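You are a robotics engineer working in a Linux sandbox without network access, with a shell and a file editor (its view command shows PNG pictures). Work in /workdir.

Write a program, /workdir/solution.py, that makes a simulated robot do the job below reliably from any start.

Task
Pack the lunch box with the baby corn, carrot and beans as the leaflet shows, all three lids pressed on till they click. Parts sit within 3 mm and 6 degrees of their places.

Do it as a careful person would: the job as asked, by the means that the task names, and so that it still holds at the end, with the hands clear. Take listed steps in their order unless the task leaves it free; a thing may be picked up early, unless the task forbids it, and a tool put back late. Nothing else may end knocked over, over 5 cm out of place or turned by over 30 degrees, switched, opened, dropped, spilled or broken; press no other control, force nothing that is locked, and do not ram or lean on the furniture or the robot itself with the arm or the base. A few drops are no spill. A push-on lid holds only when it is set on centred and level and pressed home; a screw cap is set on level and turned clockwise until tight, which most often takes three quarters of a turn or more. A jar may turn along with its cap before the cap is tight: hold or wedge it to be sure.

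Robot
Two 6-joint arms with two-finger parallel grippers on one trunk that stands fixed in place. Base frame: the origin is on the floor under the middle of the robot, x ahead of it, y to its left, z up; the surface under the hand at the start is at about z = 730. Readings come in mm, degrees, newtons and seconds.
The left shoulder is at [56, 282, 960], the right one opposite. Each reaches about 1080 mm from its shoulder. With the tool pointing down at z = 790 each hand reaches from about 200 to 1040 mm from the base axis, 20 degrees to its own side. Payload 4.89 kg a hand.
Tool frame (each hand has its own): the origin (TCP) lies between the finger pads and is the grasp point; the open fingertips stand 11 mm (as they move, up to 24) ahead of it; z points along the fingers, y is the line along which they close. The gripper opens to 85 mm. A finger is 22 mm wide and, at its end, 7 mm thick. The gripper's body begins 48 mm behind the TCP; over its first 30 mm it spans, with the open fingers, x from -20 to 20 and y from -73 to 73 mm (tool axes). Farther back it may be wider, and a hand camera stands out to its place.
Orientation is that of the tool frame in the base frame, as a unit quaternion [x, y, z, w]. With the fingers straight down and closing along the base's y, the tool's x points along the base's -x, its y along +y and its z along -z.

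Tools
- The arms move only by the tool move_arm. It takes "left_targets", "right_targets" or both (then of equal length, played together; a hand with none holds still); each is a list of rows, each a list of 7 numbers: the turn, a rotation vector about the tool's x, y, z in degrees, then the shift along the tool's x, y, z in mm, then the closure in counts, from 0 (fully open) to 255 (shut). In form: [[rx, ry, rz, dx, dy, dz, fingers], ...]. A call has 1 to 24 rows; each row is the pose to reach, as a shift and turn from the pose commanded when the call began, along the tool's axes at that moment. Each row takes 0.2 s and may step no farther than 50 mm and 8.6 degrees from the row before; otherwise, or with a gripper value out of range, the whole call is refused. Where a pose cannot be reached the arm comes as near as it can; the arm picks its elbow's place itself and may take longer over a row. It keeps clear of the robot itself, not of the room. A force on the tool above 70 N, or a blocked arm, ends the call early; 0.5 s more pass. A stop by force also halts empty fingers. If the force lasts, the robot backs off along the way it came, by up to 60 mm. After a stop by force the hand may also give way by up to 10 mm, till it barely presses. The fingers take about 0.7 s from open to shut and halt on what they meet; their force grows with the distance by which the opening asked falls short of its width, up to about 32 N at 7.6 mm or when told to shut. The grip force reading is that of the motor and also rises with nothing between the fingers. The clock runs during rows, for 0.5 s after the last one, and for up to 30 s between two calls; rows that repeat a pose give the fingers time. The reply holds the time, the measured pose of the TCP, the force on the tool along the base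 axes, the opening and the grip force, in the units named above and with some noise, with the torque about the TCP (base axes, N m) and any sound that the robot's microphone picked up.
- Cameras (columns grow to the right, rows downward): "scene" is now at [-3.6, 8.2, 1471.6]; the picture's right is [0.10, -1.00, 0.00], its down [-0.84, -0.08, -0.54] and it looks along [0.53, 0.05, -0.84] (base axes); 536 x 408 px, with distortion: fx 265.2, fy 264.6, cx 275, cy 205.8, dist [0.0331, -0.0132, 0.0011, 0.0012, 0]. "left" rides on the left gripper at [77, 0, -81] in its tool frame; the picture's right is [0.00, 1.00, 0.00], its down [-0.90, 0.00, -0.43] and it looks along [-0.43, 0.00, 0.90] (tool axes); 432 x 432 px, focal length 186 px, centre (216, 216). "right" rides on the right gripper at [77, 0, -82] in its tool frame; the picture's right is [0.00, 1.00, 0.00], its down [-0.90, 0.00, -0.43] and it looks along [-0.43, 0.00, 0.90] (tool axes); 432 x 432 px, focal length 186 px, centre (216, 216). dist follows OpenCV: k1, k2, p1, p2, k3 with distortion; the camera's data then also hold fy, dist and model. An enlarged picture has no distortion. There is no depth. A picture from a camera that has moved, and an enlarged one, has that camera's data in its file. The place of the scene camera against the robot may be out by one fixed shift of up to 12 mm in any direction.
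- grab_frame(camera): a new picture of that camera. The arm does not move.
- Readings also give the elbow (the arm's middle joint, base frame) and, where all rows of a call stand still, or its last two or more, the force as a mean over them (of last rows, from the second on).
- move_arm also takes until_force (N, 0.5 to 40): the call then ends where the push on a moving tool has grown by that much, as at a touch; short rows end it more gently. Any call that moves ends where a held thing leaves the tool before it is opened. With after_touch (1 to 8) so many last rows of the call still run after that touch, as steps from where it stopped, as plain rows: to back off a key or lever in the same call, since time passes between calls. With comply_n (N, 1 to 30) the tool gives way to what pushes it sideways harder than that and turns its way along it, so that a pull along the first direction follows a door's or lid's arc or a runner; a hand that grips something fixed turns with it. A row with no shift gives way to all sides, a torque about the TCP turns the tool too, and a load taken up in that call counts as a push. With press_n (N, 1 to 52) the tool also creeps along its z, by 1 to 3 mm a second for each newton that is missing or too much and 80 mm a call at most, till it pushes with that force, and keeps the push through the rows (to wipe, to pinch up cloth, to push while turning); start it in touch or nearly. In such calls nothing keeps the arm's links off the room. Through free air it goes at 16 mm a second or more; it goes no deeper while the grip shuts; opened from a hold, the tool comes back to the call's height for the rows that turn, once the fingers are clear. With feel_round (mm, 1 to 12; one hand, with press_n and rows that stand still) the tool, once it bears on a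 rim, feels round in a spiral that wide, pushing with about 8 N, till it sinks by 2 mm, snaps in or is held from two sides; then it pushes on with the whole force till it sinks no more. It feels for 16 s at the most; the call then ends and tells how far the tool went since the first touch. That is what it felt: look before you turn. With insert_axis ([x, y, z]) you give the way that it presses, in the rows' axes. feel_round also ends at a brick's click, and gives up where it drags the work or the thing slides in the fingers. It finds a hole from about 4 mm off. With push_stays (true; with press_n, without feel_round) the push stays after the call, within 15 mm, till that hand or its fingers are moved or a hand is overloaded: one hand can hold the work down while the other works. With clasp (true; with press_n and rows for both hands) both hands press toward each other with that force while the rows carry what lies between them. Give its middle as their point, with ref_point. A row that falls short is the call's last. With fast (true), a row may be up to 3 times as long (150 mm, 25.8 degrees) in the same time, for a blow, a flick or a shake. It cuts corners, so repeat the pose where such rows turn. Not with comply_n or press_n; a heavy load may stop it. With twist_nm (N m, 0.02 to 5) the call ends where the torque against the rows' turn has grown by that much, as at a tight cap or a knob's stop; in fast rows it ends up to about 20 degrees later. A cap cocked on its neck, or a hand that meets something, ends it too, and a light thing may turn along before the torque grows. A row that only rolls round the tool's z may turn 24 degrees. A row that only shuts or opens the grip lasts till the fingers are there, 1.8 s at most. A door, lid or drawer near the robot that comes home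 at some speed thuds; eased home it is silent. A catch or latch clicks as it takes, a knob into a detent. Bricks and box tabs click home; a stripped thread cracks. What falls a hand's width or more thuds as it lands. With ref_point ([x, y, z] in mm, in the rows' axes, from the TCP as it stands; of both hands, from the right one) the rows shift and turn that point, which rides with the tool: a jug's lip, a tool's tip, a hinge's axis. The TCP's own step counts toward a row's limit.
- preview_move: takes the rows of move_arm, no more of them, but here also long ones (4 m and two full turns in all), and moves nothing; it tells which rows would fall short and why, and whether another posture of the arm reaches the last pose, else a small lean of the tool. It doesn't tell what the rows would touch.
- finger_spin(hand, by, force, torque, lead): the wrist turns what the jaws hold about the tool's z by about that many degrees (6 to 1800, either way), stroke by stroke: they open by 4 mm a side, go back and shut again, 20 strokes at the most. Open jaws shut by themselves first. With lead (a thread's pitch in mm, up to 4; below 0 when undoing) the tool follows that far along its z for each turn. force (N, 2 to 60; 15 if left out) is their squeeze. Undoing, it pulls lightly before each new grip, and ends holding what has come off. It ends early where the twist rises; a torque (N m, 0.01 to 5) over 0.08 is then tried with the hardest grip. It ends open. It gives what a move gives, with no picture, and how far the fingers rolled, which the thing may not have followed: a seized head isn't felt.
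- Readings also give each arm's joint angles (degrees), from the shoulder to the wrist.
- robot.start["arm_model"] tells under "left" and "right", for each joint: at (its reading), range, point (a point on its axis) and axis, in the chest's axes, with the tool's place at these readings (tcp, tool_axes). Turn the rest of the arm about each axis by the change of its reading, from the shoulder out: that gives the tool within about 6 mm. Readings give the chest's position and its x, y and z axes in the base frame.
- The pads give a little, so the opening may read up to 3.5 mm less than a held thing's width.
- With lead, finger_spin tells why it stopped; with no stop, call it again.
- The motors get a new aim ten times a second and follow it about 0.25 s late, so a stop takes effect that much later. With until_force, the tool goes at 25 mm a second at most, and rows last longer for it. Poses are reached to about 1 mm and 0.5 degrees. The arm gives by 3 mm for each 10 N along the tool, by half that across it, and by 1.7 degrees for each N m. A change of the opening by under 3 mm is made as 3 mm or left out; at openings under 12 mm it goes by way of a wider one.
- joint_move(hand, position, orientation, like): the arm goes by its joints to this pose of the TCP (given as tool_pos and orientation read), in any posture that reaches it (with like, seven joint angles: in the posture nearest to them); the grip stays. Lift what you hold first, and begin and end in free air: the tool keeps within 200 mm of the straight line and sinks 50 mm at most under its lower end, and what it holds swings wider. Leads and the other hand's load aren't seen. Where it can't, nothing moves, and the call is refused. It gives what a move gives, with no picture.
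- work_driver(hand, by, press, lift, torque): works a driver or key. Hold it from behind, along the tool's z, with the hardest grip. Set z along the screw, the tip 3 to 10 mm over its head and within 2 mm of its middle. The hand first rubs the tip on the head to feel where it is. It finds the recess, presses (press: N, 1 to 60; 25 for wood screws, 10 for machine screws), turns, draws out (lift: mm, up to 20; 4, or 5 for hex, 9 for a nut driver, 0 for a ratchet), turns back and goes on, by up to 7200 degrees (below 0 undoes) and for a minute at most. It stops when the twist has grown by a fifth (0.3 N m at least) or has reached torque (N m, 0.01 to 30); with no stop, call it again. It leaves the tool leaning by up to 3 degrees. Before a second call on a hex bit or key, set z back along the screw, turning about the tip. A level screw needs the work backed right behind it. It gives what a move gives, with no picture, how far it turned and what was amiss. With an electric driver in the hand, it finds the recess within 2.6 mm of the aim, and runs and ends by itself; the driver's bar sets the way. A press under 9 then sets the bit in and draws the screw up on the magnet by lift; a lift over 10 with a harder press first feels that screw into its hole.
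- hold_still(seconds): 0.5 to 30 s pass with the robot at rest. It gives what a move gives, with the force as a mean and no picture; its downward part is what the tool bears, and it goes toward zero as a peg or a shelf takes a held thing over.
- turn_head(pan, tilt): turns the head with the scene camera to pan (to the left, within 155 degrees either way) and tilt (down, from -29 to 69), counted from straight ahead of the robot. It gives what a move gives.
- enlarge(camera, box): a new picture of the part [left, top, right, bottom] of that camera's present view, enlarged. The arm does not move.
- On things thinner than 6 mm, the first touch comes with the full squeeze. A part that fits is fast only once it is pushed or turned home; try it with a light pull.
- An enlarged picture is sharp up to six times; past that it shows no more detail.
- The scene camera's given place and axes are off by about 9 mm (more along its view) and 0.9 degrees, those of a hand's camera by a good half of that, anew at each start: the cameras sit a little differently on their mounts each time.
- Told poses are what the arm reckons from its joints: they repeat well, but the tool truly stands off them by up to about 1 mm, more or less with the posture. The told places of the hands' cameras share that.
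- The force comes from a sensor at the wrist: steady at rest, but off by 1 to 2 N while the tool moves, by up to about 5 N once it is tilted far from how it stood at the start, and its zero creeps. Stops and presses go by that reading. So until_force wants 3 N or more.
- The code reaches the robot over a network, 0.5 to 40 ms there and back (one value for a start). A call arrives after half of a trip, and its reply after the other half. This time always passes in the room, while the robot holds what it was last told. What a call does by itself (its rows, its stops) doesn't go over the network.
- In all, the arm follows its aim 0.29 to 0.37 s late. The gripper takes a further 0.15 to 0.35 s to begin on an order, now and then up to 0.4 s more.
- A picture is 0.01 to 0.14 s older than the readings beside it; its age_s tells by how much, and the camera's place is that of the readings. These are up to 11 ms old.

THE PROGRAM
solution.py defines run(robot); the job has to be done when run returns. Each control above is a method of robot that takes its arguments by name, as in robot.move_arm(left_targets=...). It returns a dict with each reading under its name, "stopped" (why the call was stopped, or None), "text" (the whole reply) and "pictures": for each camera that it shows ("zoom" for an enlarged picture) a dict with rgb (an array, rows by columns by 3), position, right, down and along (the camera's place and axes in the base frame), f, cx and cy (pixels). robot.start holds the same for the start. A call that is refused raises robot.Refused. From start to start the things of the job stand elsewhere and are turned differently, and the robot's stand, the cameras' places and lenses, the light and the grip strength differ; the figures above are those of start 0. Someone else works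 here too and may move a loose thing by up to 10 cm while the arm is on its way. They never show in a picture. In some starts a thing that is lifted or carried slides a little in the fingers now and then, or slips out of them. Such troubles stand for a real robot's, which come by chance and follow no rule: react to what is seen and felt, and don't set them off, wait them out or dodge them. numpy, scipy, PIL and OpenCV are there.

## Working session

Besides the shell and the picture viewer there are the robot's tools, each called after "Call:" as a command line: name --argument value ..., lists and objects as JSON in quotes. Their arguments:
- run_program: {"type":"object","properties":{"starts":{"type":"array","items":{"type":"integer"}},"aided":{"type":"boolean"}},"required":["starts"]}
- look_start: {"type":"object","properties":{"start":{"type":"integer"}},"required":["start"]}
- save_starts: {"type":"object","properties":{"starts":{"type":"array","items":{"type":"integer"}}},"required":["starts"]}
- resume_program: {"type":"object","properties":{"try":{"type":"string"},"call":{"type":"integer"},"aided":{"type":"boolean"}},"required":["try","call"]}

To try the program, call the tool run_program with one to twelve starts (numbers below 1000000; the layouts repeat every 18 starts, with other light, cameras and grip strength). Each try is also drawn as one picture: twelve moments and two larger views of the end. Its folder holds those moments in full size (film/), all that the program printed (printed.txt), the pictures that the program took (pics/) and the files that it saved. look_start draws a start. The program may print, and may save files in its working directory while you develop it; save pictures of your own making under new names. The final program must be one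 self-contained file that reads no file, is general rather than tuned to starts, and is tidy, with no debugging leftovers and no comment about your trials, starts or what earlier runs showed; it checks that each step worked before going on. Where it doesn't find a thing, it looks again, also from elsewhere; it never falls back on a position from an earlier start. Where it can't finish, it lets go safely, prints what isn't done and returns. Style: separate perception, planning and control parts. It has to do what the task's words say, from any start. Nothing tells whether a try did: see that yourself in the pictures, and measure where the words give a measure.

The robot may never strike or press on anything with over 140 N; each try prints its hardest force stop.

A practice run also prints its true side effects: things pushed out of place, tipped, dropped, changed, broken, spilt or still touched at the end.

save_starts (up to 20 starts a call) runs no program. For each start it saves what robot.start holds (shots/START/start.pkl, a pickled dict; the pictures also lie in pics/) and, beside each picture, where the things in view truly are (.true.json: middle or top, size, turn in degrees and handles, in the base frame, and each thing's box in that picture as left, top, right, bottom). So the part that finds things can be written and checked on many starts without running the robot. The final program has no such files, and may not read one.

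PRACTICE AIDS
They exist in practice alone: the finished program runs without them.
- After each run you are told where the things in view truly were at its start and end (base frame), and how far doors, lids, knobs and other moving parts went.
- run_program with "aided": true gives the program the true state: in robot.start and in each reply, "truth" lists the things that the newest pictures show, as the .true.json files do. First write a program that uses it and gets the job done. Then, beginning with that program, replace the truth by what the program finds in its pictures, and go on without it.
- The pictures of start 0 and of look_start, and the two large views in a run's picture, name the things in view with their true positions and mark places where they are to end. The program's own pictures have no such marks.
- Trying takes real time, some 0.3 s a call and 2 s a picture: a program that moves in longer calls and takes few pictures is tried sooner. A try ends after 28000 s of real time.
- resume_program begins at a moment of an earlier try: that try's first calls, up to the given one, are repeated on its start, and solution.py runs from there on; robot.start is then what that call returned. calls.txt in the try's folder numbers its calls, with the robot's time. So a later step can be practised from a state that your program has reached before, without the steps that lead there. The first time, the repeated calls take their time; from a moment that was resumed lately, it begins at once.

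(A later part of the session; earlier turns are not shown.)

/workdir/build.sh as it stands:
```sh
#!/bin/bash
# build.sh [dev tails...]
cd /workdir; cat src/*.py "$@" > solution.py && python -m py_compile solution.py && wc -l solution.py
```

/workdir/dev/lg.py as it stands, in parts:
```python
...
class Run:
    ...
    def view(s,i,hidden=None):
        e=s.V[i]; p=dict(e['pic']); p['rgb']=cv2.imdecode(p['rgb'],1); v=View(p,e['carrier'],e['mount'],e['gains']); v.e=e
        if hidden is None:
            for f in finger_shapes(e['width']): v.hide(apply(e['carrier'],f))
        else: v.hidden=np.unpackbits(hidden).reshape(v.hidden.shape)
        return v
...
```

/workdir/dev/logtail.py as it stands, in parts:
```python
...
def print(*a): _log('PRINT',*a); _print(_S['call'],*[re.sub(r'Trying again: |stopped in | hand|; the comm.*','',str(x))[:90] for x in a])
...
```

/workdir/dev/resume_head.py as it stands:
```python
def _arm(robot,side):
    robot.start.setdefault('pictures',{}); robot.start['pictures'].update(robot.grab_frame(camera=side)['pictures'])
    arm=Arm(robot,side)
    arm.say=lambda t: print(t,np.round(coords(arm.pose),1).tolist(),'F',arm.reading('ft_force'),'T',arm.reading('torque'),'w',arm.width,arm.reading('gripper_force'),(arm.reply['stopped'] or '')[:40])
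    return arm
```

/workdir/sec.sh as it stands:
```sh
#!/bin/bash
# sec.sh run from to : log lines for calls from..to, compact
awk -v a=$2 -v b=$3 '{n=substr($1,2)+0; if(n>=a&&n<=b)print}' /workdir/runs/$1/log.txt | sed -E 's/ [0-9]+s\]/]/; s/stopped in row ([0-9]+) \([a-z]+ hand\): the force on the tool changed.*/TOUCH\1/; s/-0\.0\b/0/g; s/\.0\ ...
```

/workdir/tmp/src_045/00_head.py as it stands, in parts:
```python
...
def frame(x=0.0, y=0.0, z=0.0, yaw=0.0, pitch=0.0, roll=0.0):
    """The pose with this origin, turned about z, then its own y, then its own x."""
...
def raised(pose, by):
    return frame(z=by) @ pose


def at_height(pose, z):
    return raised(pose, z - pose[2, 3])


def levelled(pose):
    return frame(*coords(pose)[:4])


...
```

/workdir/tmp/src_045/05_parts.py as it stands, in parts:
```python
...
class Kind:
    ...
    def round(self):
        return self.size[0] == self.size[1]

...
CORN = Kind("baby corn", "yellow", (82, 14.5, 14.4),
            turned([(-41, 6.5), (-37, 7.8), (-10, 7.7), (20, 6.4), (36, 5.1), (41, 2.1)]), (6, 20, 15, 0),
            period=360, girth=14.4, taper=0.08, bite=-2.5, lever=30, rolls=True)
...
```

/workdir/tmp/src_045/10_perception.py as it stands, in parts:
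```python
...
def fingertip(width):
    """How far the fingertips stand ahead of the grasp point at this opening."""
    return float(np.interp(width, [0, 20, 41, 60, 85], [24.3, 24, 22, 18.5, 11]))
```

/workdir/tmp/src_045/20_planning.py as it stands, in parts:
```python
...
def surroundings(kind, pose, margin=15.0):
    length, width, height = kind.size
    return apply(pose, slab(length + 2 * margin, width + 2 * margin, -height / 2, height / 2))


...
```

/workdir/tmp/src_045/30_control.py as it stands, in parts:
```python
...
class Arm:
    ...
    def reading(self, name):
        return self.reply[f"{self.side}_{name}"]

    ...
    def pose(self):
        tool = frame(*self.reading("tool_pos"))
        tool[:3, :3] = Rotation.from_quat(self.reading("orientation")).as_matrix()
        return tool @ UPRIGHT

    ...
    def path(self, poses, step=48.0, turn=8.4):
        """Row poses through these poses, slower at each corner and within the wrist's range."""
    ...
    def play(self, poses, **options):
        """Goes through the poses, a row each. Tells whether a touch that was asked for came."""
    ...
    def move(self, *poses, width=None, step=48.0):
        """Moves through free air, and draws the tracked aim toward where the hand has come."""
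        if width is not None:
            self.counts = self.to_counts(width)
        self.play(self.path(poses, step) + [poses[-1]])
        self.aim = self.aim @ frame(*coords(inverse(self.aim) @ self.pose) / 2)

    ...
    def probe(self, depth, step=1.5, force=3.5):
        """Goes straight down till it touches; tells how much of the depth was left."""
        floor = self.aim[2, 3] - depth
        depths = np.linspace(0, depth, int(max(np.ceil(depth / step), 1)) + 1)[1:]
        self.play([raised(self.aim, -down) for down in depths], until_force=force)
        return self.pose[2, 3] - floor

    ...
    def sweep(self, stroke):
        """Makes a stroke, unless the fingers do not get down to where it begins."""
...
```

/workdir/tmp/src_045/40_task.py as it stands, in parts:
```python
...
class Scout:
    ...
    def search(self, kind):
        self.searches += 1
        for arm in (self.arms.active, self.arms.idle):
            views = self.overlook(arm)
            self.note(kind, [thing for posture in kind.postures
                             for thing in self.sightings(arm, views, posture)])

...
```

View /workdir/runs/045_start125/film.png

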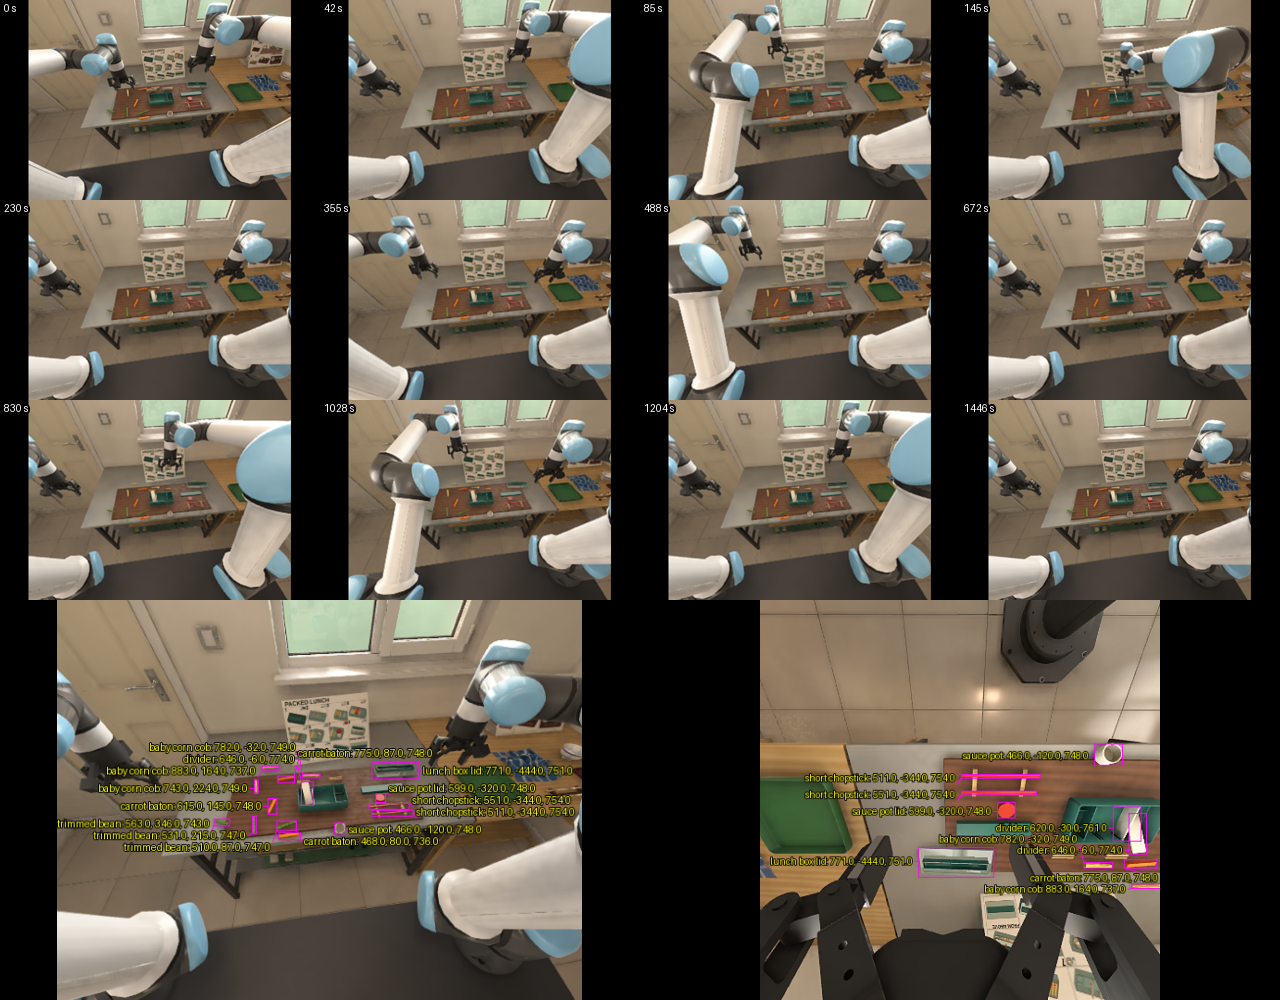

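```bash
cd /workdir && ./sec.sh 045_start124 183 221 150 | grep -v -E "settle|SETTLE|measure"; echo; ./sec.sh 045_start125 116 172 150 | grep -v -E "travel|recover" | head -30; cd dev; python - <<'EOF'
from lg import *
R=Run('045_start125'); print([(i,e['call'],e['who'][-7:]) for i,e in enumerate(R.V) if 120<e['call']<172 and not e['who'].endswith('matches')])
ids=[i for i,e in enumerate(R.V) if 120<e['call']<172 and not e['who'].endswith('matches')]
ims=[R.view(i).image for i in ids[:4]]; R=Run('045_start124'); ims+=[R.view(i).image for i in (91,122)]; montage(ims,3)
EOF
```

```text
[183] fit #180 check_hold baby corn [523.1,2.7,823.1,-0.4,0.2,0.2] d [-0.3,0.3,0,-0.4,0,0] q 0.97
[183] fit #181 check_hold baby corn [523.1,2.6,823.1,-0.4,0.2,0.2] d [-0.3,0.3,0,-0.4,0,0] q 0.96
[183] fit #182 check_hold baby corn [523,2.6,824,-0.4,1.3,0.2] d [-0.4,0.2,1,-0.4,1,0] q 0.97
[184] RELEASE [-14.7,9.4,18.8,-21.1]
[185] l lower 6 [532.4,43.3,842,0,-21.1,-0.1] F [0.1,0.1,0.2] T [0.03,0.03,0.04] w 12.5 11.5 
[193] l lower/probe 17 [533.2,42.7,794.3,0.1,-21.3,-0.1] F [0.5,-0.4,1] T [0.07,0.03,0.04] w 12.5 11 
[194] l let_go/grip 1 [533.2,42.7,794.3,0.1,-21.3,-0.1] F [-0.1,-0.1,0.3] T [0.04,0.02,0.04] w 16.5 0 
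[195] l check/tidy/check_row/look_down_on/travel 4 [532.9,42.9,845.4,0.1,-21.3,-0.1] F [-0.3,0.1,-0.3] T [0.02,-0.04,-0.01] w 16.5 0 
[196] l check/tidy/check_row/look_down_on/travel 6 [572.7,50.7,845.9,0.2,0.2,0] F [-0.4,-0.2,0.4] T [0.03,-0.07,0] w 85.1 0 
[198] ROW baby corn v91 [[0.4,-0.1,-1.5],[-1.1,-5,-1.5]] true [] ROLL 25 [521.4,13.6,784.5,-1.5,0,-3] [521.8,25.5,784.5,-1.5,0,-3]
[199] l check/tidy/sweep/travel 5 [521.6,13.6,828.4,-1.6,-0.2,-3.1] F [-0.4,-0.3,0.9] T [0.07,-0.04,0.05] w 24.4 0.1 
[202] l check/tidy/sweep/probe 14 [521.7,13.5,787.8,-1.6,-0.2,-3.1] F [0,-0.2,0.9] T [0.07,-0.01,0.03] w 24.8 0 
[203] l check/tidy/sweep/probe 7 [521.8,13.7,785.2,-1.6,0,-3.1] F [0.1,-0.3,1.6] T [0.07,-0.03,0.04] w 24.8 0.1 TOUCH6
[204] l check/tidy/sweep 1 [521.8,13.7,785.2,-1.6,-0.2,-3] F [-0.3,-0.3,3.9] T [0.1,0.01,0.03] w 24.8 0.4 
[205] l check/tidy/sweep 10 [522,26.3,784.4,-1.6,-0.2,-3.1] F [0.2,-0.5,0.8] T [0.09,0,0.01] w 24.8 0 
[206] l check/tidy/sweep 1 [522,26.2,784.3,-1.6,-0.2,-3.1] F [0.1,-0.7,0.7] T [0.13,0,0] w 24.8 0.2 
[207] l check/tidy/check_row/look_down_on/travel 4 [521.3,25.6,844.9,-1.6,-0.2,-3.1] F [-0.1,-0.7,0.4] T [0.1,-0.03,0.02] w 24.8 0 
[208] l check/tidy/check_row/look_down_on/travel 5 [573.1,50.7,844.6,-0.1,0.2,-0.2] F [-0.6,-0.2,0.6] T [0.03,-0.09,0] w 85.1 0 
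[210] ROW baby corn v93 [[0.5,-0.1,-1.5],[-1.1,-4.7,-0.9]] true [] ROLL 25 [521.7,13.8,784.5,-0.9,0,-3] [521.9,25.7,784.5,-0.9,0,-3]
[211] l check/tidy/sweep/travel 6 [521.5,13.5,829.5,-0.7,-0.2,-2.6] F [-0.3,-0.1,0.7] T [0.04,-0.06,0.06] w 25.1 0 
[215] l check/tidy/sweep/probe 14 [521.2,13.5,788.3,-0.9,0.2,-2.8] F [0.1,-0.2,1.3] T [0.07,0,0.04] w 25.1 0 
[216] l check/tidy/sweep/probe 7 [521.3,13.3,785,-0.9,0.2,-2.8] F [0.1,-0.3,1.6] T [0.11,0.03,0.05] w 25.1 0.2 TOUCH7
[217] l check/tidy/sweep 1 [521.3,13.3,784.9,-0.9,0.2,-2.8] F [0.1,-0.2,3.4] T [0.12,0.07,0.04] w 25.1 0 
[218] l check/tidy/sweep 10 [522.3,25.6,784.2,-0.9,-0.3,-3.3] F [-0.2,-0.7,0.8] T [0.12,-0.06,0.02] w 25.1 0 
[219] l check/tidy/check_row/look_down_on/travel 4 [522.4,26,845.5,-0.9,-0.3,-3.3] F [0,-0.2,0.4] T [0.04,0,0.01] w 25.1 0.2 
[220] l check/tidy/check_row/look_down_on/travel 5 [572.9,50.3,844.3,-0.1,0.2,-0.2] F [-0.2,0,0.4] T [0.02,-0.03,0] w 85.1 0 

[116] l grip 1 [746.5,4.7,781.7,-89.6,0.2,0] F [-1.5,-0.3,0.7] T [0.02,-0.05,-0.01] w 3.6 24.7 
[118] fit #186 check_hold divider [657.5,-30.7,848.8,-179.8,0.5,0.1] d [-0.1,0.1,0,0,0,0] q 0.89
[118] fit #187 check_hold divider [657.4,-30.7,850.1,-179.8,0.5,0.1] d [0,0,1.3,0,0,0] q 0.92
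[118] fit #188 check_hold divider [657.2,-30.7,850.2,-179.8,0.5,0.1] d [0.2,0,1.4,0,0,0] q 0.92
[119] fit #189 check_base/measure box [622,-70.4,764,0.1,0,0] d [-0.1,-0.1,0,0,0,0] q 1
[119] fit #190 check_base/measure box [622,-70.4,764,0.1,0,0] d [-0.1,-0.1,0,0,0,0] q 1
[120] l seat 4 [622.1,-30.3,873,0.1,0.2,0] F [0.5,-0.3,-0.2] T [0.06,0.08,0] w 0 20.9 stopped in row 4 (left hand): the held thing left the tool; the 
[120] PRINT Trying again: stopped in row 4 (left hand): the held thing left the tool; the commanded pose is now the measured one
[122] ===== divider [0,40,-2.5,0]
[127] identify #191 inspect/sight/matches divider [656,-13.4,757.5,19,0,0] d [1,0,0,-7.8,0,0] q 0.44
[128] identify #192 inspect/sight/matches divider [681.3,-4.7,757.5,19.1,0,0] d [-4.6,2.7,0,-10,0,0] q 0.39
[129] identify #193 inspect/sight/matches divider [749.4,-127.6,757.5,99.1,0,-0.1] d [-0.3,-1.2,0,-15,0,-0.1] q 0.24
[130] identify #194 inspect/sight/matches divider [615,-27.7,757.5,-161,0,0] d [7.1,-2.7,0,18.8,0,0] q 0.37
[131] identify #195 inspect/sight/matches divider [648,-8.6,744.2,16.4,1.5,-6.6] d [4.7,-1.8,0.4,-13.6,1.5,-6.6] q 0.35
[132] identify #196 inspect/sight/matches divider [699.3,1.6,741.8,19.7,2.5,-37.6] d [0.8,0,-2,-15.3,2.5,-37.6] q 0.51
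[133] identify #197 inspect/sight/matches divider [612.8,-33.7,752.7,-168.1,21.6,25.2] d [9.3,3.4,8.9,11.8,21.6,25.2] q 0.36
[137] identify #198 inspect/sight/matches divider [645.9,-28.7,757.5,4.2,0,-0.1] d [5.8,1.6,0,4.2,0,-0.1] q 0.78
[138] identify #199 inspect/sight/matches divider [671.3,-26.2,742.6,167.4,-4.2,11.6] d [3.4,-0.3,-1.2,2.4,-4.2,11.6] q 0.16
[139] identify #200 inspect/sight/matches divider [762.9,-21.1,740.9,19.4,3.7,10.9] d [15.6,-0.6,-2.9,-0.6,3.7,10.9] q 0.31
[140] identify #201 inspect/sight/matches divider [618.9,-25.6,746.4,179.9,6,-0.6] d [3.2,-4.7,2.6,-0.3,6,-0.6] q 0.26
[143] fit #202 inspect divider [647.4,-28.7,757.6,4.2,0,-0.3] d [1.5,0,0.1,0.1,0,-0.1] q 0.11
[143] recognise #203 inspect divider [647.4,-28.6,757.6,4.2,0,-0.2] d [1.5,0,0.1,0.1,0,-0.2] q 0.11
[145] identify #204 inspect/sight/matches divider [659.1,-37,757.5,174.8,0,-0.3] d [6.3,0.1,0,2.4,0,-0.3] q 0.7
[146] identify #205 inspect/sight/matches divider [647.1,-30.9,740.9,-8,9.8,-11.3] d [2.7,-0.9,-2.9,-13,9.8,-11.3] q 0.45
[147] identify #206 inspect/sight/matches divider [687.5,-42.3,742.4,7,-0.2,24.1] d [-0.3,0.1,-1.4,-8,-0.2,24.1] q 0.09
[148] identify #207 inspect/sight/matches divider [767.1,-153.6,744,119,0.5,0.6] d [-3.6,0.3,0.2,4,0.5,0.6] q 0.11
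[149] identify #208 inspect/sight/matches divider [647.2,-30.9,740.9,-8,10,-10.6] d [1.2,-2.3,-2.9,-12.2,10,-10.6] q 0.44
[152] fit #209 inspect divider [659.1,-37,757.3,174.7,0,-0.6] d [0,0,-0.2,0,0,-0.3] q 0.16
[152] recognise #210 inspect divider [659.1,-37.1,757.3,174.7,0,-0.4] d [0.1,0.1,-0.2,0,0,-0.4] q 0.16
[154] identify #211 inspect/sight/matches divider [652.5,-19.5,757.5,7.7,0,-0.1] d [-8.6,5.1,0,-7.9,0,-0.1] q 0.2
[(86, 126, 't/sight'), (94, 136, 't/sight'), (99, 143, 'inspect'), (100, 144, 't/sight'), (106, 152, 'inspect'), (107, 153, 't/sight'), (116, 164, 'inspect'), (117, 165, 't/sight')]
```

View /workdir/tmp/a.png

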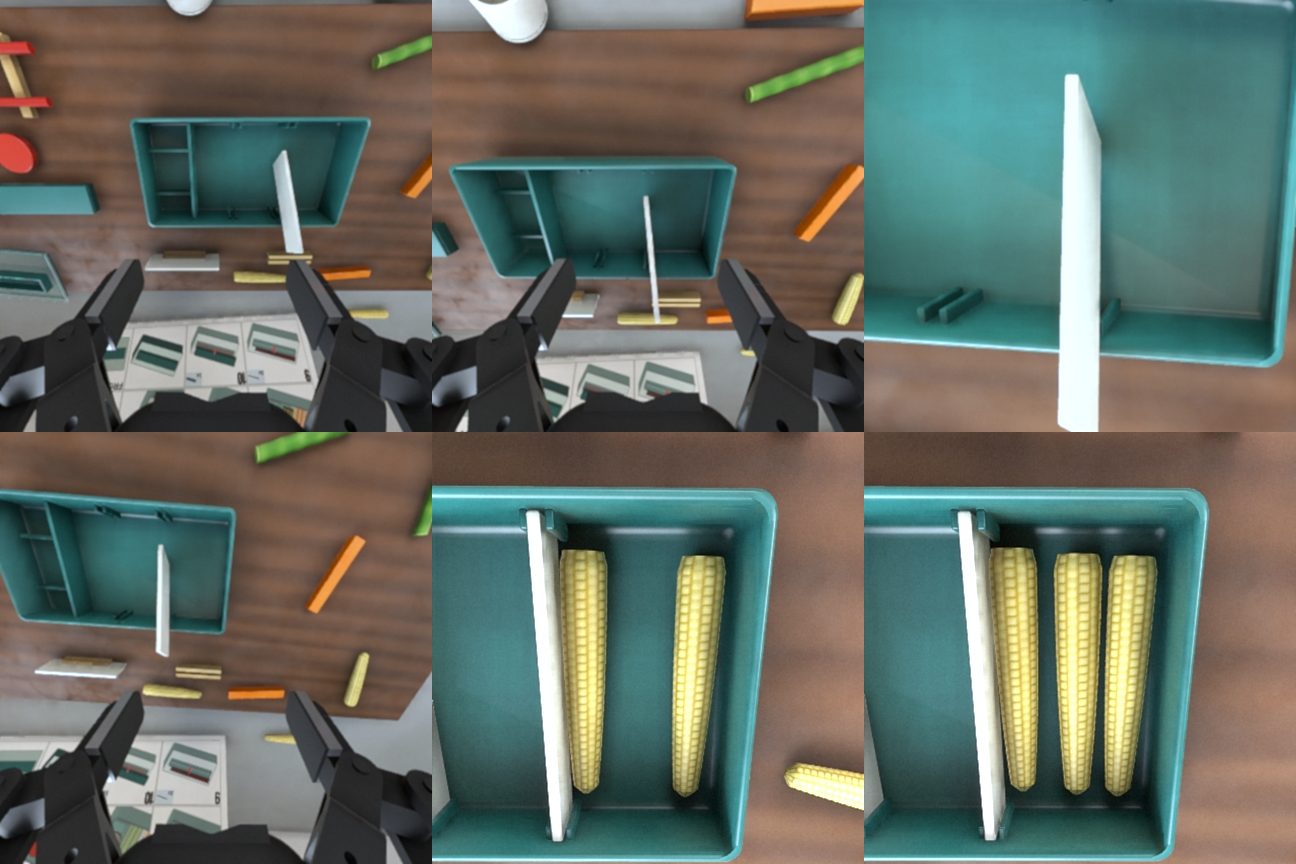

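```bash
cd /workdir && cat > dev/rolls.py <<'EOF'
import glob,re,ast
for d in sorted(glob.glob('runs/0[34]*/log.txt')):
    L=open(d).read().split('\n'); R=[(i,l) for i,l in enumerate(L) if ' ROW ' in l]; n=0
    for (i,l),(j,m) in zip(R,R[1:]):
        if 'ROLL' in l:
            n+=1
            if n>3: continue
            g=lambda s:[e[1] for e in ast.literal_eval(re.search(r'v\d+ (\[.*?\]\]|\[\])',s)[1])]
            F=[re.search(r'F (\[.*?\])',x)[1].split(',')[2][:-1] for x in L[i:j] if re.search(r'sweep(/probe)? \d',x)]
            print(d[5:-8],l.split()[0],re.search(r'ROW (.*?) v',l)[1],g(l),'->',g(m),re.search(r'ROLL (\d+)',l)[1],l.split(',')[-1],''.join(F))
EOF
python dev/rolls.py | cut -c1-150; cat dev/resume_head.py; cat dev/exp_div.py
```

```text
030_start5 [197 baby corn [-0.3, 17.1] -> [-0.2, 2.9] 40  0.0]  0.4 1.3 2.8 2.9
033_start18 [155 baby corn [5.5] -> [-0.1] 25  -3.0]  0.3 0.1 2.5 0.0
033_start18 [191 baby corn [0.2, -5.2] -> [0.1, -0.2] 25  -3.0]  -0.2 0.8 2.9 -0.1 -0.3 -0.1
033_start18 [257 carrot [2.7] -> [-5.3] 40  -3.0]  0.4 0.8 2.7 -0.6 -0.2 -0.4
033_start19 [146 baby corn [4.8] -> [-0.7] 25  -3.0]  0.4 1.2 3.2 0.9 1.0 0.4
033_start19 [182 baby corn [-0.7, -4.5] -> [-0.6, 0.5] 25  -3.0]  0.0 0.4 2.3 0.5
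033_start20 [253 carrot [3.2] -> [0.0] 40  -3.0]  0.6 1.3 4.0 0.6 0.9 1.1
033_start21 [152 baby corn [4.3] -> [-1.3] 25  -3.0]  0.3 3.1 2.8 0.0
033_start21 [275 carrot [2.7] -> [-5.2] 40  -3.0]  0.1 0.2 2.5 0.0 0.3 -0.3
033_start21 [299 carrot [2.9] -> [3.6] 40  -3.0]  0.3 2.7 3.0 -0.7 -0.7
033_start22 [146 baby corn [5.3] -> [1.9] 25  -3.0]  0.1 0.9 2.4 -0.2 0.4 0.5
033_start22 [400 bean [2.8] -> [-0.7] 35  -3.0]  0.2 0.9 6.2 4.2 6.5
033_start24 [352 bean [2.8] -> [-1.1] 35  -3.0]  0.3 0.5 2.8 3.2 2.9 3.2
033_start26 [157 baby corn [2.4] -> [-3.2] 25  -3.0]  0.3 0.4 2.6 0.4
033_start26 [221 baby corn [-0.8, -5.7] -> [-0.7, -0.8] 25  -3.0]  0.5 1.3 3.2 1.0
033_start26 [378 bean [2.5] -> [-1.7] 35  -3.0]  0.5 0.8 2.9 2.7 2.5 5.4
035_start111 [187 baby corn [-0.8, -5.5] -> [-0.7, 0.0] 25  -3.0]  0.3 1.0 2.8 0.2
043_start7 [340 baby corn [0.1, -2.4] -> [0.0, 3.5] 25  -3.0]  0.7 0.8 3.2 1.3 1.2 2.7
045_start124 [198 baby corn [-0.1, -5.0] -> [-0.1, -4.7] 25  -3.0]  0.9 1.6 3.9 0.8 0.7
045_start124 [210 baby corn [-0.1, -4.7] -> [-0.1, -4.7] 25  -3.0]  1.3 1.6 3.4 0.8
045_start124 [222 baby corn [-0.1, -4.7] -> [-0.1, -4.7] 25  -3.0]  0.7 1.2 3.0 0.7 0.8

def _arm(robot,side):
    robot.start.setdefault('pictures',{}); robot.start['pictures'].update(robot.grab_frame(camera=side)['pictures'])
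    arm=Arm(robot,side)
    arm.say=lambda t: print(t,np.round(coords(arm.pose),1).tolist(),'F',arm.reading('ft_force'),'T',arm.reading('torque'),'w',arm.width,arm.reading('gripper_force'),(arm.reply['stopped'] or '')[:40])
    return arm

# ===== experiment: mishaps with the dividers, then the corn =====
_E={'n':0}
SEED=0; _ALL=list(LEAFLET); del LEAFLET[5:]
_survey=Scout.survey
def _sv(s):
    _E['rng']=np.random.default_rng(int(s.robot.start['pictures']['left']['rgb'].sum())+SEED); _E['rng'].random()
    keep=list(LEAFLET); LEAFLET[:]=_ALL; _survey(s); LEAFLET[:]=keep
Scout.survey=_sv
_fetch=Packer.fetch
def _ft(s,place):
    _fetch(s,place); arm=s.arms.active; rng=_E['rng']
    if place.kind is DIVIDER and place not in _E:
        _E[place]=1
        if rng.random()<.15:
            a=rng.choice([-30,-15,-6,6,15,30]); _print('TURN',a); h=arm.held; arm.let_go(8); piv=arm.aim@frame(z=-14)
            arm.move(raised(piv@frame(pitch=a)@inverse(piv)@arm.aim,4)); arm.grip(0); arm.take(h); arm.move(arm.aloft(arm.aim)); arm.move(levelled(arm.aim))
        else:
            t=rng.uniform(.1,.9); a=coords(arm.aloft(arm.aim)); b=coords(s.goal(arm,place,arm.held.pose)[0]); b[2]=a[2]; b[3]=a[3]+wrapped(b[3]-a[3]); c=a+(b-a)*t; c[5]=rng.choice([-14,14])
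            _print('DROP',round(t,2)); arm.travel(frame(*c)); h=arm.held; arm.let_go(10); arm.grip(0); arm.held=h; raise Setback('dropped')
Packer.fetch=_ft
```

```bash
cd /workdir && sed -n '202,207p' runs/045_start124/calls.txt | cut -c1-150; cat > dev/exp_roll.py <<'EOF'
def run(robot):
    arm=_arm(robot,'left'); ims=[]; cob=frame(527.5,31.4,753.2,-1.5)
    def look(t):
        nonlocal cob
        v=arm.view(surroundings(CORN,frame(540,33,753),-8)); ims.append(v.image); arm.say(t)
    arm.aim=raised(arm.aim,-0.9); look('start')
    for k in range(7):
        arm.play([frame(0,2)@arm.aim]*3); look(k)
    cv2.imwrite('m.png',np.vstack([np.hstack(ims[:4]),np.hstack(ims[4:])])[...,::-1])
EOF
./build.sh dev/resume_head.py dev/exp_roll.py
```

```text
202 260.9 s move_arm
203 262.7 s move_arm
204 263.5 s move_arm
205 266.2 s move_arm
206 267.1 s move_arm
207 268.5 s move_arm
1830 solution.py
```

Call:
resume_program --try "045_start124" --call 204

```text
start 124: the program ran to its end; ended at 273 s after 16 calls; force stops 0; side effects: none; picture: runs/046_start124/film.png
truly, at the start (base frame, mm): divider middle [647.0, 55.0, 757.0], turned 0.0 degrees; divider middle [647.0, -95.0, 757.0], turned 0.0 degrees; baby corn cob middle [735.0, 355.0, 745.0], turned 18.0 degrees; carrot baton middle [495.0, 379.0, 748.0], turned 30.0 degrees; trimmed bean middle [648.0, 397.0, 743.0], turned 72.0 degrees; baby corn cob middle [663.0, 195.0, 749.0], turned 123.0 degrees; carrot baton middle [410.0, 8.0, 748.0], turned -141.0 degrees; trimmed bean middle [644.0, 278.0, 747.0], turned -5.0 degrees; baby corn cob middle [566.0, 146.0, 749.0], turned -103.0 degrees; carrot baton middle [409.0, 104.0, 748.0], turned -14.0 degrees; trimmed bean middle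 [539.0, 303.0, 747.0], turned 119.0 degrees; sauce pot middle [401.0, -91.0, 753.0], turned 76.0 degrees; short chopstick middle [415.0, -295.0, 754.0], turned -90.0 degrees; short chopstick middle [455.0, -295.0, 754.0], turned -90.0 degrees; sauce pot lid middle [503.0, -270.0, 748.0], turned -90.0 degrees; lunch box lid middle [674.0, -383.0, 752.0], turned 72.0 degrees
truly, at the end (base frame, mm): divider middle [523.0, -30.0, 761.0], turned 90.0 degrees; divider middle [523.0, 19.0, 761.0], turned -90.0 degrees; baby corn cob middle [522.0, 29.0, 753.0], turned -2.0 degrees; carrot baton middle [495.0, 379.0, 748.0], turned 31.0 degrees; trimmed bean middle [648.0, 397.0, 743.0], turned 72.0 degrees; baby corn cob middle [524.0, 67.0, 753.0], turned -1.0 degrees; carrot baton middle [410.0, 8.0, 748.0], turned -141.0 degrees; trimmed bean middle [644.0, 278.0, 747.0], turned -5.0 degrees; baby corn cob middle [566.0, 146.0, 749.0], turned -103.0 degrees; carrot baton middle [409.0, 104.0, 748.0], turned -14.0 degrees; trimmed bean middle [539.0, 303.0, 747.0], turned 119.0 degrees; sauce pot middle [401.0, -91.0, 753.0], turned 76.0 degrees; short chopstick middle [415.0, -295.0, 754.0], turned -90.0 degrees; short chopstick middle [455.0, -295.0, 754.0], turned -90.0 degrees; sauce pot lid middle [503.0, -270.0, 748.0], turned -90.0 degrees; lunch box lid middle [674.0, -383.0, 752.0], turned 72.0 degrees
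start [521.7, 13.5, 785.0, -1.6, -0.2, -3.0] F [-0.3, -0.3, 3.9] T [0.1, 0.01, 0.03] w 24.8 0.9 
0 [521.9, 15.9, 785.0, -1.6, -0.2, -3.0] F [-0.4, -0.2, 4.1] T [0.14, 0.0, 0.04] w 24.8 0.1 
1 [522.2, 18.0, 784.4, -1.6, -0.2, -3.0] F [0.4, 0.2, 3.2] T [0.13, -0.03, 0.02] w 24.8 0.6 
2 [521.2, 20.1, 783.4, -1.6, -0.0, -3.1] F [-0.1, -0.7, 0.8] T [0.13, -0.02, 0.03] w 24.8 0.0 
3 [521.3, 21.9, 783.9, -1.6, -0.2, -3.1] F [0.0, -0.9, 0.8] T [0.14, -0.02, 0.03] w 24.8 0.1 
4 [521.5, 23.9, 784.2, -1.6, -0.2, -3.1] F [-0.3, -0.4, 0.3] T [0.08, -0.05, 0.02] w 24.8 0.1 
5 [521.4, 25.8, 784.3, -1.6, -0.2, -3.1] F [-0.3, -0.7, 0.4] T [0.12, -0.06, 0.02] w 24.8 0.0 
6 [521.8, 27.9, 784.3, -1.6, -0.2, -3.1] F [-0.5, -0.7, 0.6] T [0.13, -0.08, 0.02] w 24.8 0.0 
[ WARN:0@259.528] global loadsave.cpp:1063 imwrite_ Unsupported depth image for selected encoder is fallbacked to CV_8U.
```

View /workdir/runs/046_start124/m.png

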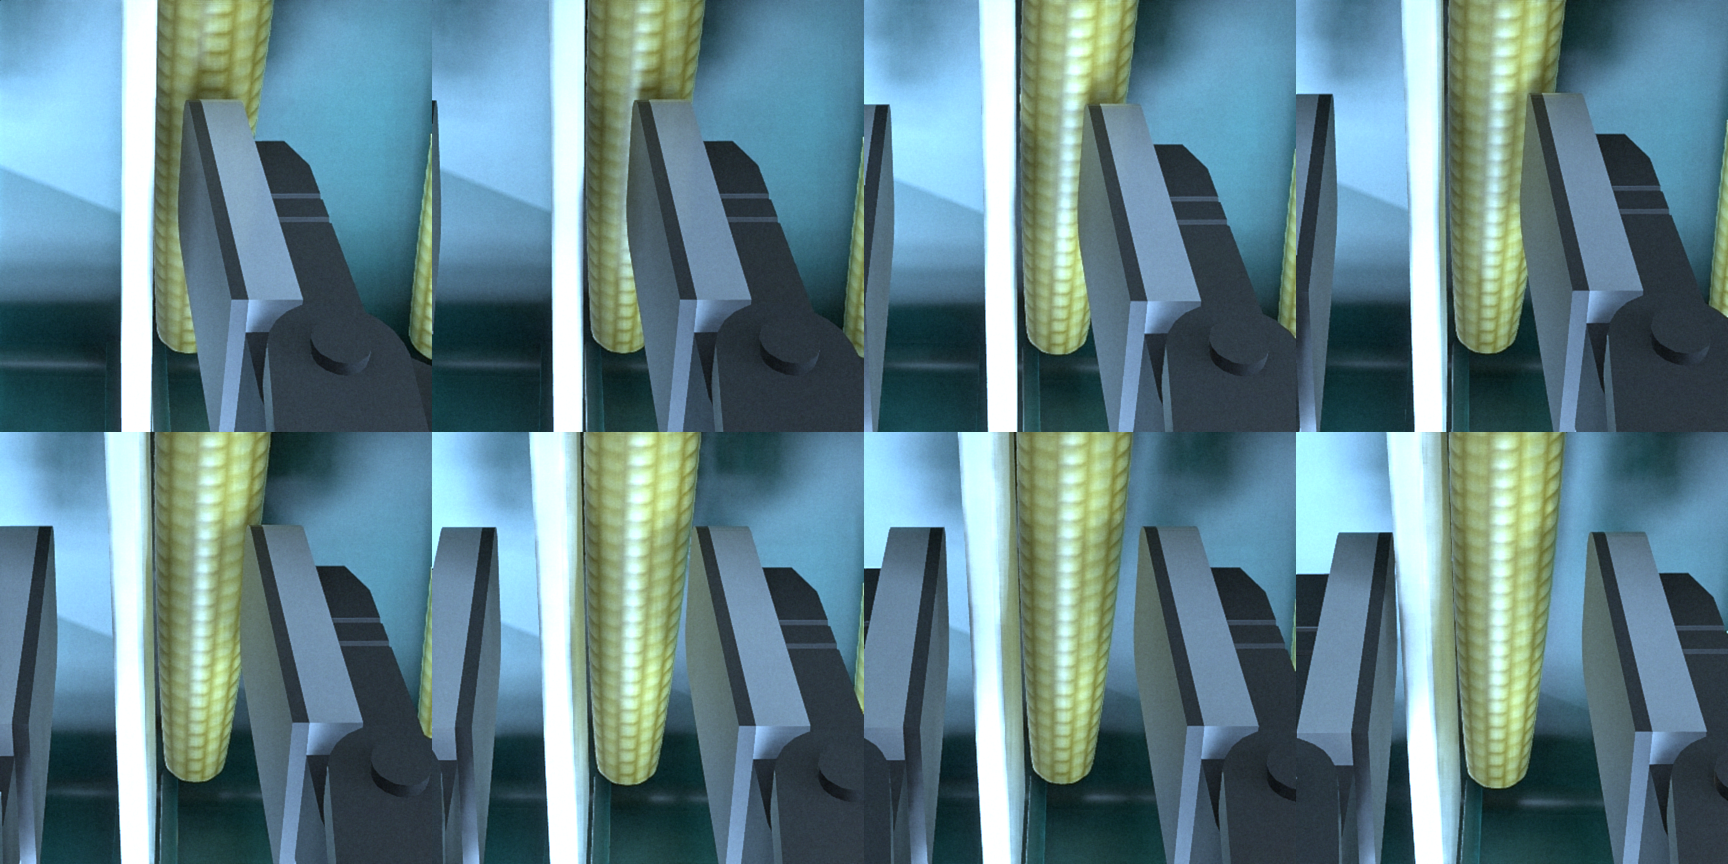

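```bash
cd /workdir && ./sec.sh 045_start124 1030 1123 150 | grep -v -E "settle|SETTLE|check_hold|travel" | sed -E 's/T \[[^]]*\] //' | head -48
```

```text
[1030] r press_home/press 1 [524.7,-18.8,813.9,90.1,0.5,0] F [-2.9,-2.6,38.7] w 43.2 8.1 
[1031] r press_home/press 1 [524.4,-18.5,810.1,90.2,0.4,-0.2] F [-4.7,-1.9,35.3] w 57.1 14.6 
[1032] r press_home/press 1 [524.4,-18.5,812.4,90.2,0.6,-0.4] F [-5.3,-3,46.5] w 49.2 14.9 
[1033] r press_home/press 1 [524.9,-18.4,812.1,90.2,0.6,-0.1] F [-6.4,-4.1,51.9] w 50.2 16.6 
[1034] r press_home/press 1 [524.9,-17.9,811.6,90.2,0.6,-0.4] F [-7.4,-4.9,55.7] w 52.1 19.4 
[1035] r press_home/press 7 [522.4,-19.7,818.8,90.2,0.1,-0.2] F [-0.4,-0.3,-0.2] w 44.9 0.1 stopped in row 7 (right hand): the hel
[1038] r press_home/probe 10 [523.2,42.6,812.5,90.2,0.1,-0.2] F [-0.7,-0.5,0.4] w 44.9 0.2 TOUCH10
[1039] r press_home/press 1 [523.3,42.6,812.4,90.2,0.2,-0.1] F [-1.1,-0.7,4] w 45.2 0.5 
[1040] r press_home/press 1 [523.2,42.7,812.3,90.2,0.2,-0.2] F [-0.4,-1.5,10.5] w 45.2 1.9 
[1041] r press_home/press 1 [523.5,43.1,811.9,90.2,0.3,0] F [-2,-2.5,15.7] w 45.5 2.7 
[1042] r press_home/press 1 [523.6,43.1,812.1,90.1,0.2,-0.2] F [-2.5,-0.4,20.9] w 43.9 3.7 
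[1043] r press_home/press 1 [523.6,43.2,812.6,90,0.3,0] F [-0.7,-0.6,6.2] w 41.9 0.1 stopped in row 1 (right hand): the held thing
[1043] PRINT Trying again: stopped in row 1 (right hand): the held thing left the tool; the commanded pose is now the measured one
[1044] r recover 3 [523.6,43.2,812.7,90,0.3,-0.2] F [-0.9,-0.9,5.4] w 41.6 0 
[1045] r recover 3 [523.3,43.2,843.1,90,0.5,0] F [-0.3,-0.9,-0.6] w 44.6 0 
[1045] ===== box lid [0,0,27.5,90]
[1047] fit #528 check/check_part/check_base/measure shut box [525.2,-18.9,764,0.1,0,0] d [2.3,0.7,0,0.1,0,0] q 0.68
[1047] fit #529 check/check_part/check_base/measure shut box [525.2,-18.9,764,0,0,0] d [2.2,0.7,0,0,0,0] q 0.69
[1048] fit #530 check/check_part/measure box lid [525.4,-19,791.5,90,0,0] d [-0.1,-0.2,0,0,0,0] q 0.76
[1048] fit #531 check/check_part/measure box lid [525.4,-19,791.5,90,0,0] d [-0.1,-0.2,0,0,0,0] q 0.76
[1050] r press_home/probe 10 [526,-18.7,814.3,90,-0.2,0] F [-0.4,-0.6,0.8] w 45.2 0.1 TOUCH10
[1051] r press_home/press 1 [526.1,-18.7,814.3,90,-0.2,0] F [-1.3,-1.2,5] w 45.2 0.1 
[1052] r press_home/press 1 [526.4,-18.4,814,90,0.1,-0.1] F [-0.8,-1.7,9.4] w 45.2 1.3 
[1053] r press_home/press 1 [526.1,-18.3,814.6,90,0.2,-0.2] F [-1.9,-3,18.8] w 41.2 2.9 
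[1054] r press_home/press 1 [526.5,-18.2,814.4,90,0.3,0] F [-4,-3.4,23.1] w 41.9 5 
[1055] r press_home/press 1 [526.7,-18.1,814.2,90,0.2,0] F [-2.7,-1.3,29.2] w 42.2 5.8 
[1056] r press_home/press 1 [527,-18,814.1,90,0.3,0.2] F [-3.3,-1.7,33.6] w 42.9 6.7 
[1057] r press_home/press 1 [527.2,-18.2,813.8,90,0.4,0.1] F [-3.9,-2.3,38.1] w 43.2 8.3 
[1058] r press_home/press 1 [526.6,-17.8,812.2,90,0.4,-0.2] F [-5.5,-2.7,41.2] w 50.8 16.4 
[1059] r press_home/press 1 [527.5,-17.9,813.3,90,0.5,0.2] F [-5.4,-2.8,47.9] w 45.9 13.3 
[1060] r press_home/press 1 [527.4,-17.6,812,90,0.6,0] F [-5.9,-3.7,54.1] w 50.8 19.3 
[1061] r press_home/press 7 [525.8,-18.8,819.2,90,0.1,0.1] F [-0.3,-1,-0.4] w 44.6 0.1 stopped in row 7 (right hand): the held th
[1064] r press_home/probe 10 [525.5,43,812.6,90,0.2,0.1] F [-0.3,-0.9,0.9] w 43.9 0.2 TOUCH10
[1065] r press_home/press 1 [525.6,43,812.6,90,0.2,0] F [-1.3,-1.8,4.6] w 43.9 0.1 
[1066] r press_home/press 1 [525.9,43,812.4,90,0.3,0.2] F [-1.9,-2.3,11.1] w 44.9 2.1 
[1067] r press_home/press 1 [525.8,43.1,812.3,90,0.3,0] F [-1.1,-2.8,15.8] w 44.9 2.5 
[1068] r press_home/press 1 [526.3,43.6,811.4,89.8,0.4,-0.2] F [-1.9,-0.9,19.7] w 47.5 4.5 
[1069] r press_home/press 1 [526.5,43.6,812.3,89.8,0.4,-0.2] F [-2.3,-3,25.7] w 41.9 4.7 
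[1070] r press_home/press 1 [526.8,43.7,812.1,89.8,0.4,-0.2] F [-2.9,-1.9,32.4] w 42.9 6.4 
[1071] r press_home/press 1 [526.6,43.8,812,89.8,0.5,-0.3] F [-2.9,-2.3,36.8] w 43.2 7.5 
[1072] r press_home/press 1 [526.9,44.3,810.9,89.8,0.2,-0.4] F [-4,-3.5,39.8] w 48.5 10.9 
[1073] r press_home/press 1 [527.4,44.5,812.3,89.8,0.6,-0.1] F [-5.5,-4.3,48.1] w 41.2 19.8 
[1074] r press_home/press 1 [527.6,44.7,810.9,89.8,0.6,-0.2] F [-4.3,-2,49.6] w 47.9 14.3 
[1075] r press_home/press 1 [527.6,44.7,812,89.8,0.6,-0.3] F [-7.3,-3.1,59] w 40.9 20 
[1076] r press_home/press 7 [525.2,42.9,816.9,89.9,-0.1,0.1] F [0.2,-0.9,-0.7] w 41.6 0 stopped in row 7 (right hand): the held th
[1079] r press_home/probe 10 [525.7,-81,816.1,89.9,-0.1,0.1] F [-0.1,-1,0.7] w 44.6 0.1 TOUCH10
[1080] r press_home/press 1 [525.8,-81,816,89.9,0,0] F [-0.8,-1,4.8] w 44.9 0.6 
[1081] r press_home/press 1 [526.1,-81,815.7,89.8,0.1,0.1] F [-1.7,-1.7,11.8] w 45.2 1.9 
```

```bash
cd /workdir && cat > dev/exp_roll.py <<'EOF'
def run(robot):
    arm=_arm(robot,'left'); start=arm.aim
    edge=levelled(start@frame(0,12.4,-fingertip(25)))   # pad edge, 4 behind the middle
    def cob():
        T=robot.grab_frame(camera='left')['truth']; t=min((t for t in T if 'corn' in t['name']),key=lambda t:abs(t['centre'][1]-29)+abs(t['centre'][0]-522)); return t
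    print(cob()); arm.move(raised(start,8))
    for behind,roll,deep,step,along in VARIANTS:
        h=edge@frame(along,4-behind,roll=-roll)@frame(0,-12.4,fingertip(25))
        arm.move(at_height(h,arm.aim[2,3])); arm.move(raised(h,5)); arm.probe(9,step=1,force=3); arm.play([raised(arm.aim,-deep)]); arm.say((behind,roll,deep,step,along))
        if step:
            arm.play(arm.path([frame(0,12)@arm.aim],step=step))
        else:
            for k in range(8):
                arm.play([frame(0,1)@arm.aim]); t=cob(); print('   ',round(arm.pose[1,3],1),round(arm.pose[2,3],1),arm.reading('ft_force'),t['centre'],t['yaw'],t['tilt'])
        arm.move(raised(arm.aim,8)); t=cob(); print('->',t['centre'],t['yaw'],t['tilt'])
        if t['centre'][1]>31: break
VARIANTS=[(4,3,.9,0,0),(6,3,.9,1.5,0),(4,-5,.9,1.5,0),(4,3,2,1.5,0),(4,3,.9,6,0)]
EOF
./build.sh dev/resume_head.py dev/exp_roll.py
```

```text
1838 solution.py
```

Call:
resume_program --try "045_start124" --call 204 --aided true

```text
start 124: the program ran to its end; ended at 313 s after 53 calls; force stops 0; side effects: none; picture: runs/047_start124/film.png
truly, at the start (base frame, mm): divider middle [647.0, 55.0, 757.0], turned 0.0 degrees; divider middle [647.0, -95.0, 757.0], turned 0.0 degrees; baby corn cob middle [735.0, 355.0, 745.0], turned 18.0 degrees; carrot baton middle [495.0, 379.0, 748.0], turned 30.0 degrees; trimmed bean middle [648.0, 397.0, 743.0], turned 72.0 degrees; baby corn cob middle [663.0, 195.0, 749.0], turned 123.0 degrees; carrot baton middle [410.0, 8.0, 748.0], turned -141.0 degrees; trimmed bean middle [644.0, 278.0, 747.0], turned -5.0 degrees; baby corn cob middle [566.0, 146.0, 749.0], turned -103.0 degrees; carrot baton middle [409.0, 104.0, 748.0], turned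 -14.0 degrees; trimmed bean middle [539.0, 303.0, 747.0], turned 119.0 degrees; sauce pot middle [401.0, -91.0, 753.0], turned 76.0 degrees; short chopstick middle [415.0, -295.0, 754.0], turned -90.0 degrees; short chopstick middle [455.0, -295.0, 754.0], turned -90.0 degrees; sauce pot lid middle [503.0, -270.0, 748.0], turned -90.0 degrees; lunch box lid middle [674.0, -383.0, 752.0], turned 72.0 degrees
truly, at the end (base frame, mm): divider middle [523.0, -30.0, 761.0], turned 90.0 degrees; divider middle [523.0, 20.0, 761.0], turned -90.0 degrees; baby corn cob middle [522.0, 35.0, 753.0], turned -1.0 degrees; carrot baton middle [495.0, 379.0, 748.0], turned 31.0 degrees; trimmed bean middle [648.0, 397.0, 743.0], turned 72.0 degrees; baby corn cob middle [524.0, 67.0, 753.0], turned -1.0 degrees; carrot baton middle [410.0, 8.0, 748.0], turned -141.0 degrees; trimmed bean middle [644.0, 278.0, 747.0], turned -5.0 degrees; baby corn cob middle [566.0, 146.0, 749.0], turned -103.0 degrees; carrot baton middle [409.0, 104.0, 748.0], turned -14.0 degrees; trimmed bean middle [539.0, 303.0, 747.0], turned 119.0 degrees; sauce pot middle [401.0, -91.0, 753.0], turned 76.0 degrees; short chopstick middle [415.0, -295.0, 754.0], turned -90.0 degrees; short chopstick middle [455.0, -295.0, 754.0], turned -90.0 degrees; sauce pot lid middle [503.0, -270.0, 748.0], turned -90.0 degrees; lunch box lid middle [674.0, -383.0, 752.0], turned 72.0 degrees
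{'name': 'baby corn cob', 'centre': [522.0, 29.0, 753.0], 'size': [82.0, 15.0, 14.0], 'yaw': -2.0, 'tilt': 136, 'foot_top_z': [741.0, 764.0]}
(4, 3, 0.9, 0, 0) [521.8, 13.7, 785.0, -1.6, -0.2, -3.0] F [-0.8, -0.5, 3.4] T [0.15, -0.03, 0.04] w 24.8 0.1 
    14.4 785.1 [-0.6, -0.9, 3.9] [522.0, 29.0, 753.0] -2.0 133
    16.0 785.1 [-0.4, -0.6, 3.6] [522.0, 29.0, 753.0] -2.0 135
    17.0 785.1 [-0.2, -0.5, 3.8] [522.0, 30.0, 753.0] -2.0 131
    17.9 784.9 [-0.2, -0.7, 3.3] [522.0, 30.0, 753.0] -2.0 131
    19.3 784.8 [-0.3, -0.5, 1.0] [522.0, 30.0, 753.0] -2.0 131
    20.0 784.8 [-0.3, -0.7, 0.4] [522.0, 29.0, 753.0] -2.0 136
    21.2 785.1 [-0.1, -0.5, 0.6] [522.0, 29.0, 753.0] -2.0 136
    22.2 784.8 [-0.4, -0.4, 0.8] [522.0, 29.0, 753.0] -2.0 136
-> [522.0, 29.0, 753.0] -2.0 136
(6, 3, 0.9, 1.5, 0) [522.1, 11.9, 784.9, -1.6, 0.4, -3.0] F [-0.4, -0.2, 3.4] T [0.06, 0.01, 0.02] w 24.8 0.1 
-> [522.0, 29.0, 753.0] -2.0 136
(4, -5, 0.9, 1.5, 0) [521.6, 10.3, 782.9, -1.6, 0.2, 5.0] F [-1.3, 0.2, 4.7] T [0.02, 0.01, 0.04] w 24.8 0.0 
-> [522.0, 29.0, 753.0] -1.0 136
(4, 3, 2, 1.5, 0) [522.2, 13.4, 784.6, -1.6, 0.1, -2.6] F [-0.7, 0.0, 5.0] T [0.13, 0.04, 0.05] w 24.8 0.2 
-> [522.0, 29.0, 753.0] -1.0 136
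(4, 3, 0.9, 6, 0) [522.1, 13.4, 785.1, -1.6, 0.1, -3.2] F [-0.7, 0.0, 3.7] T [0.06, -0.02, 0.03] w 24.8 0.0 
-> [522.0, 35.0, 753.0] -1.0 90
```

```bash
cd /workdir && cat > dev/exp_roll.py <<'EOF'
def run(robot):
    arm=_arm(robot,'left'); start=arm.aim
    edge=levelled(start@frame(0,12.4,-fingertip(25)))   # pad edge, 4 behind the middle
    def cob():
        T=robot.grab_frame(camera='left')['truth']; t=min((t for t in T if 'corn' in t['name']),key=lambda t:abs(t['centre'][1]-29)+abs(t['centre'][0]-522)); return t
    arm.move(raised(start,8)); out=[]
    def roll(y,way,step,guard):
        h=edge@frame(0,y-29+(1.5 if way<0 else 0),roll=-3)@frame(0,-12.4,fingertip(25))
        arm.move(at_height(h,arm.aim[2,3])); arm.move(raised(h,5)); arm.probe(9,step=1,force=3); arm.play([raised(arm.aim,-.9)])
        arm.play(arm.path([frame(0,12*way)@arm.aim],step=step),**({'until_force':8} if guard else {}))
        arm.move(raised(arm.aim,8)); t=cob(); out.append(f"{y:.0f} s{step}{'g'*guard}->{t['centre'][1]:.0f}"); return t['centre'][1]
    y=29
    for step,guard in [(3,1),(5,1),(5,1),(5,1),(6,0),(6,0),(12,0),(12,0),(40,0),(40,0),(4,1),(12,1)]:
        y=roll(y,1,step,guard)
        for _ in range(3):
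            if y>31: y=roll(y,-1,8,0)
    print(' | '.join(out))
EOF
./build.sh dev/resume_head.py dev/exp_roll.py
```

```text
1838 solution.py
```

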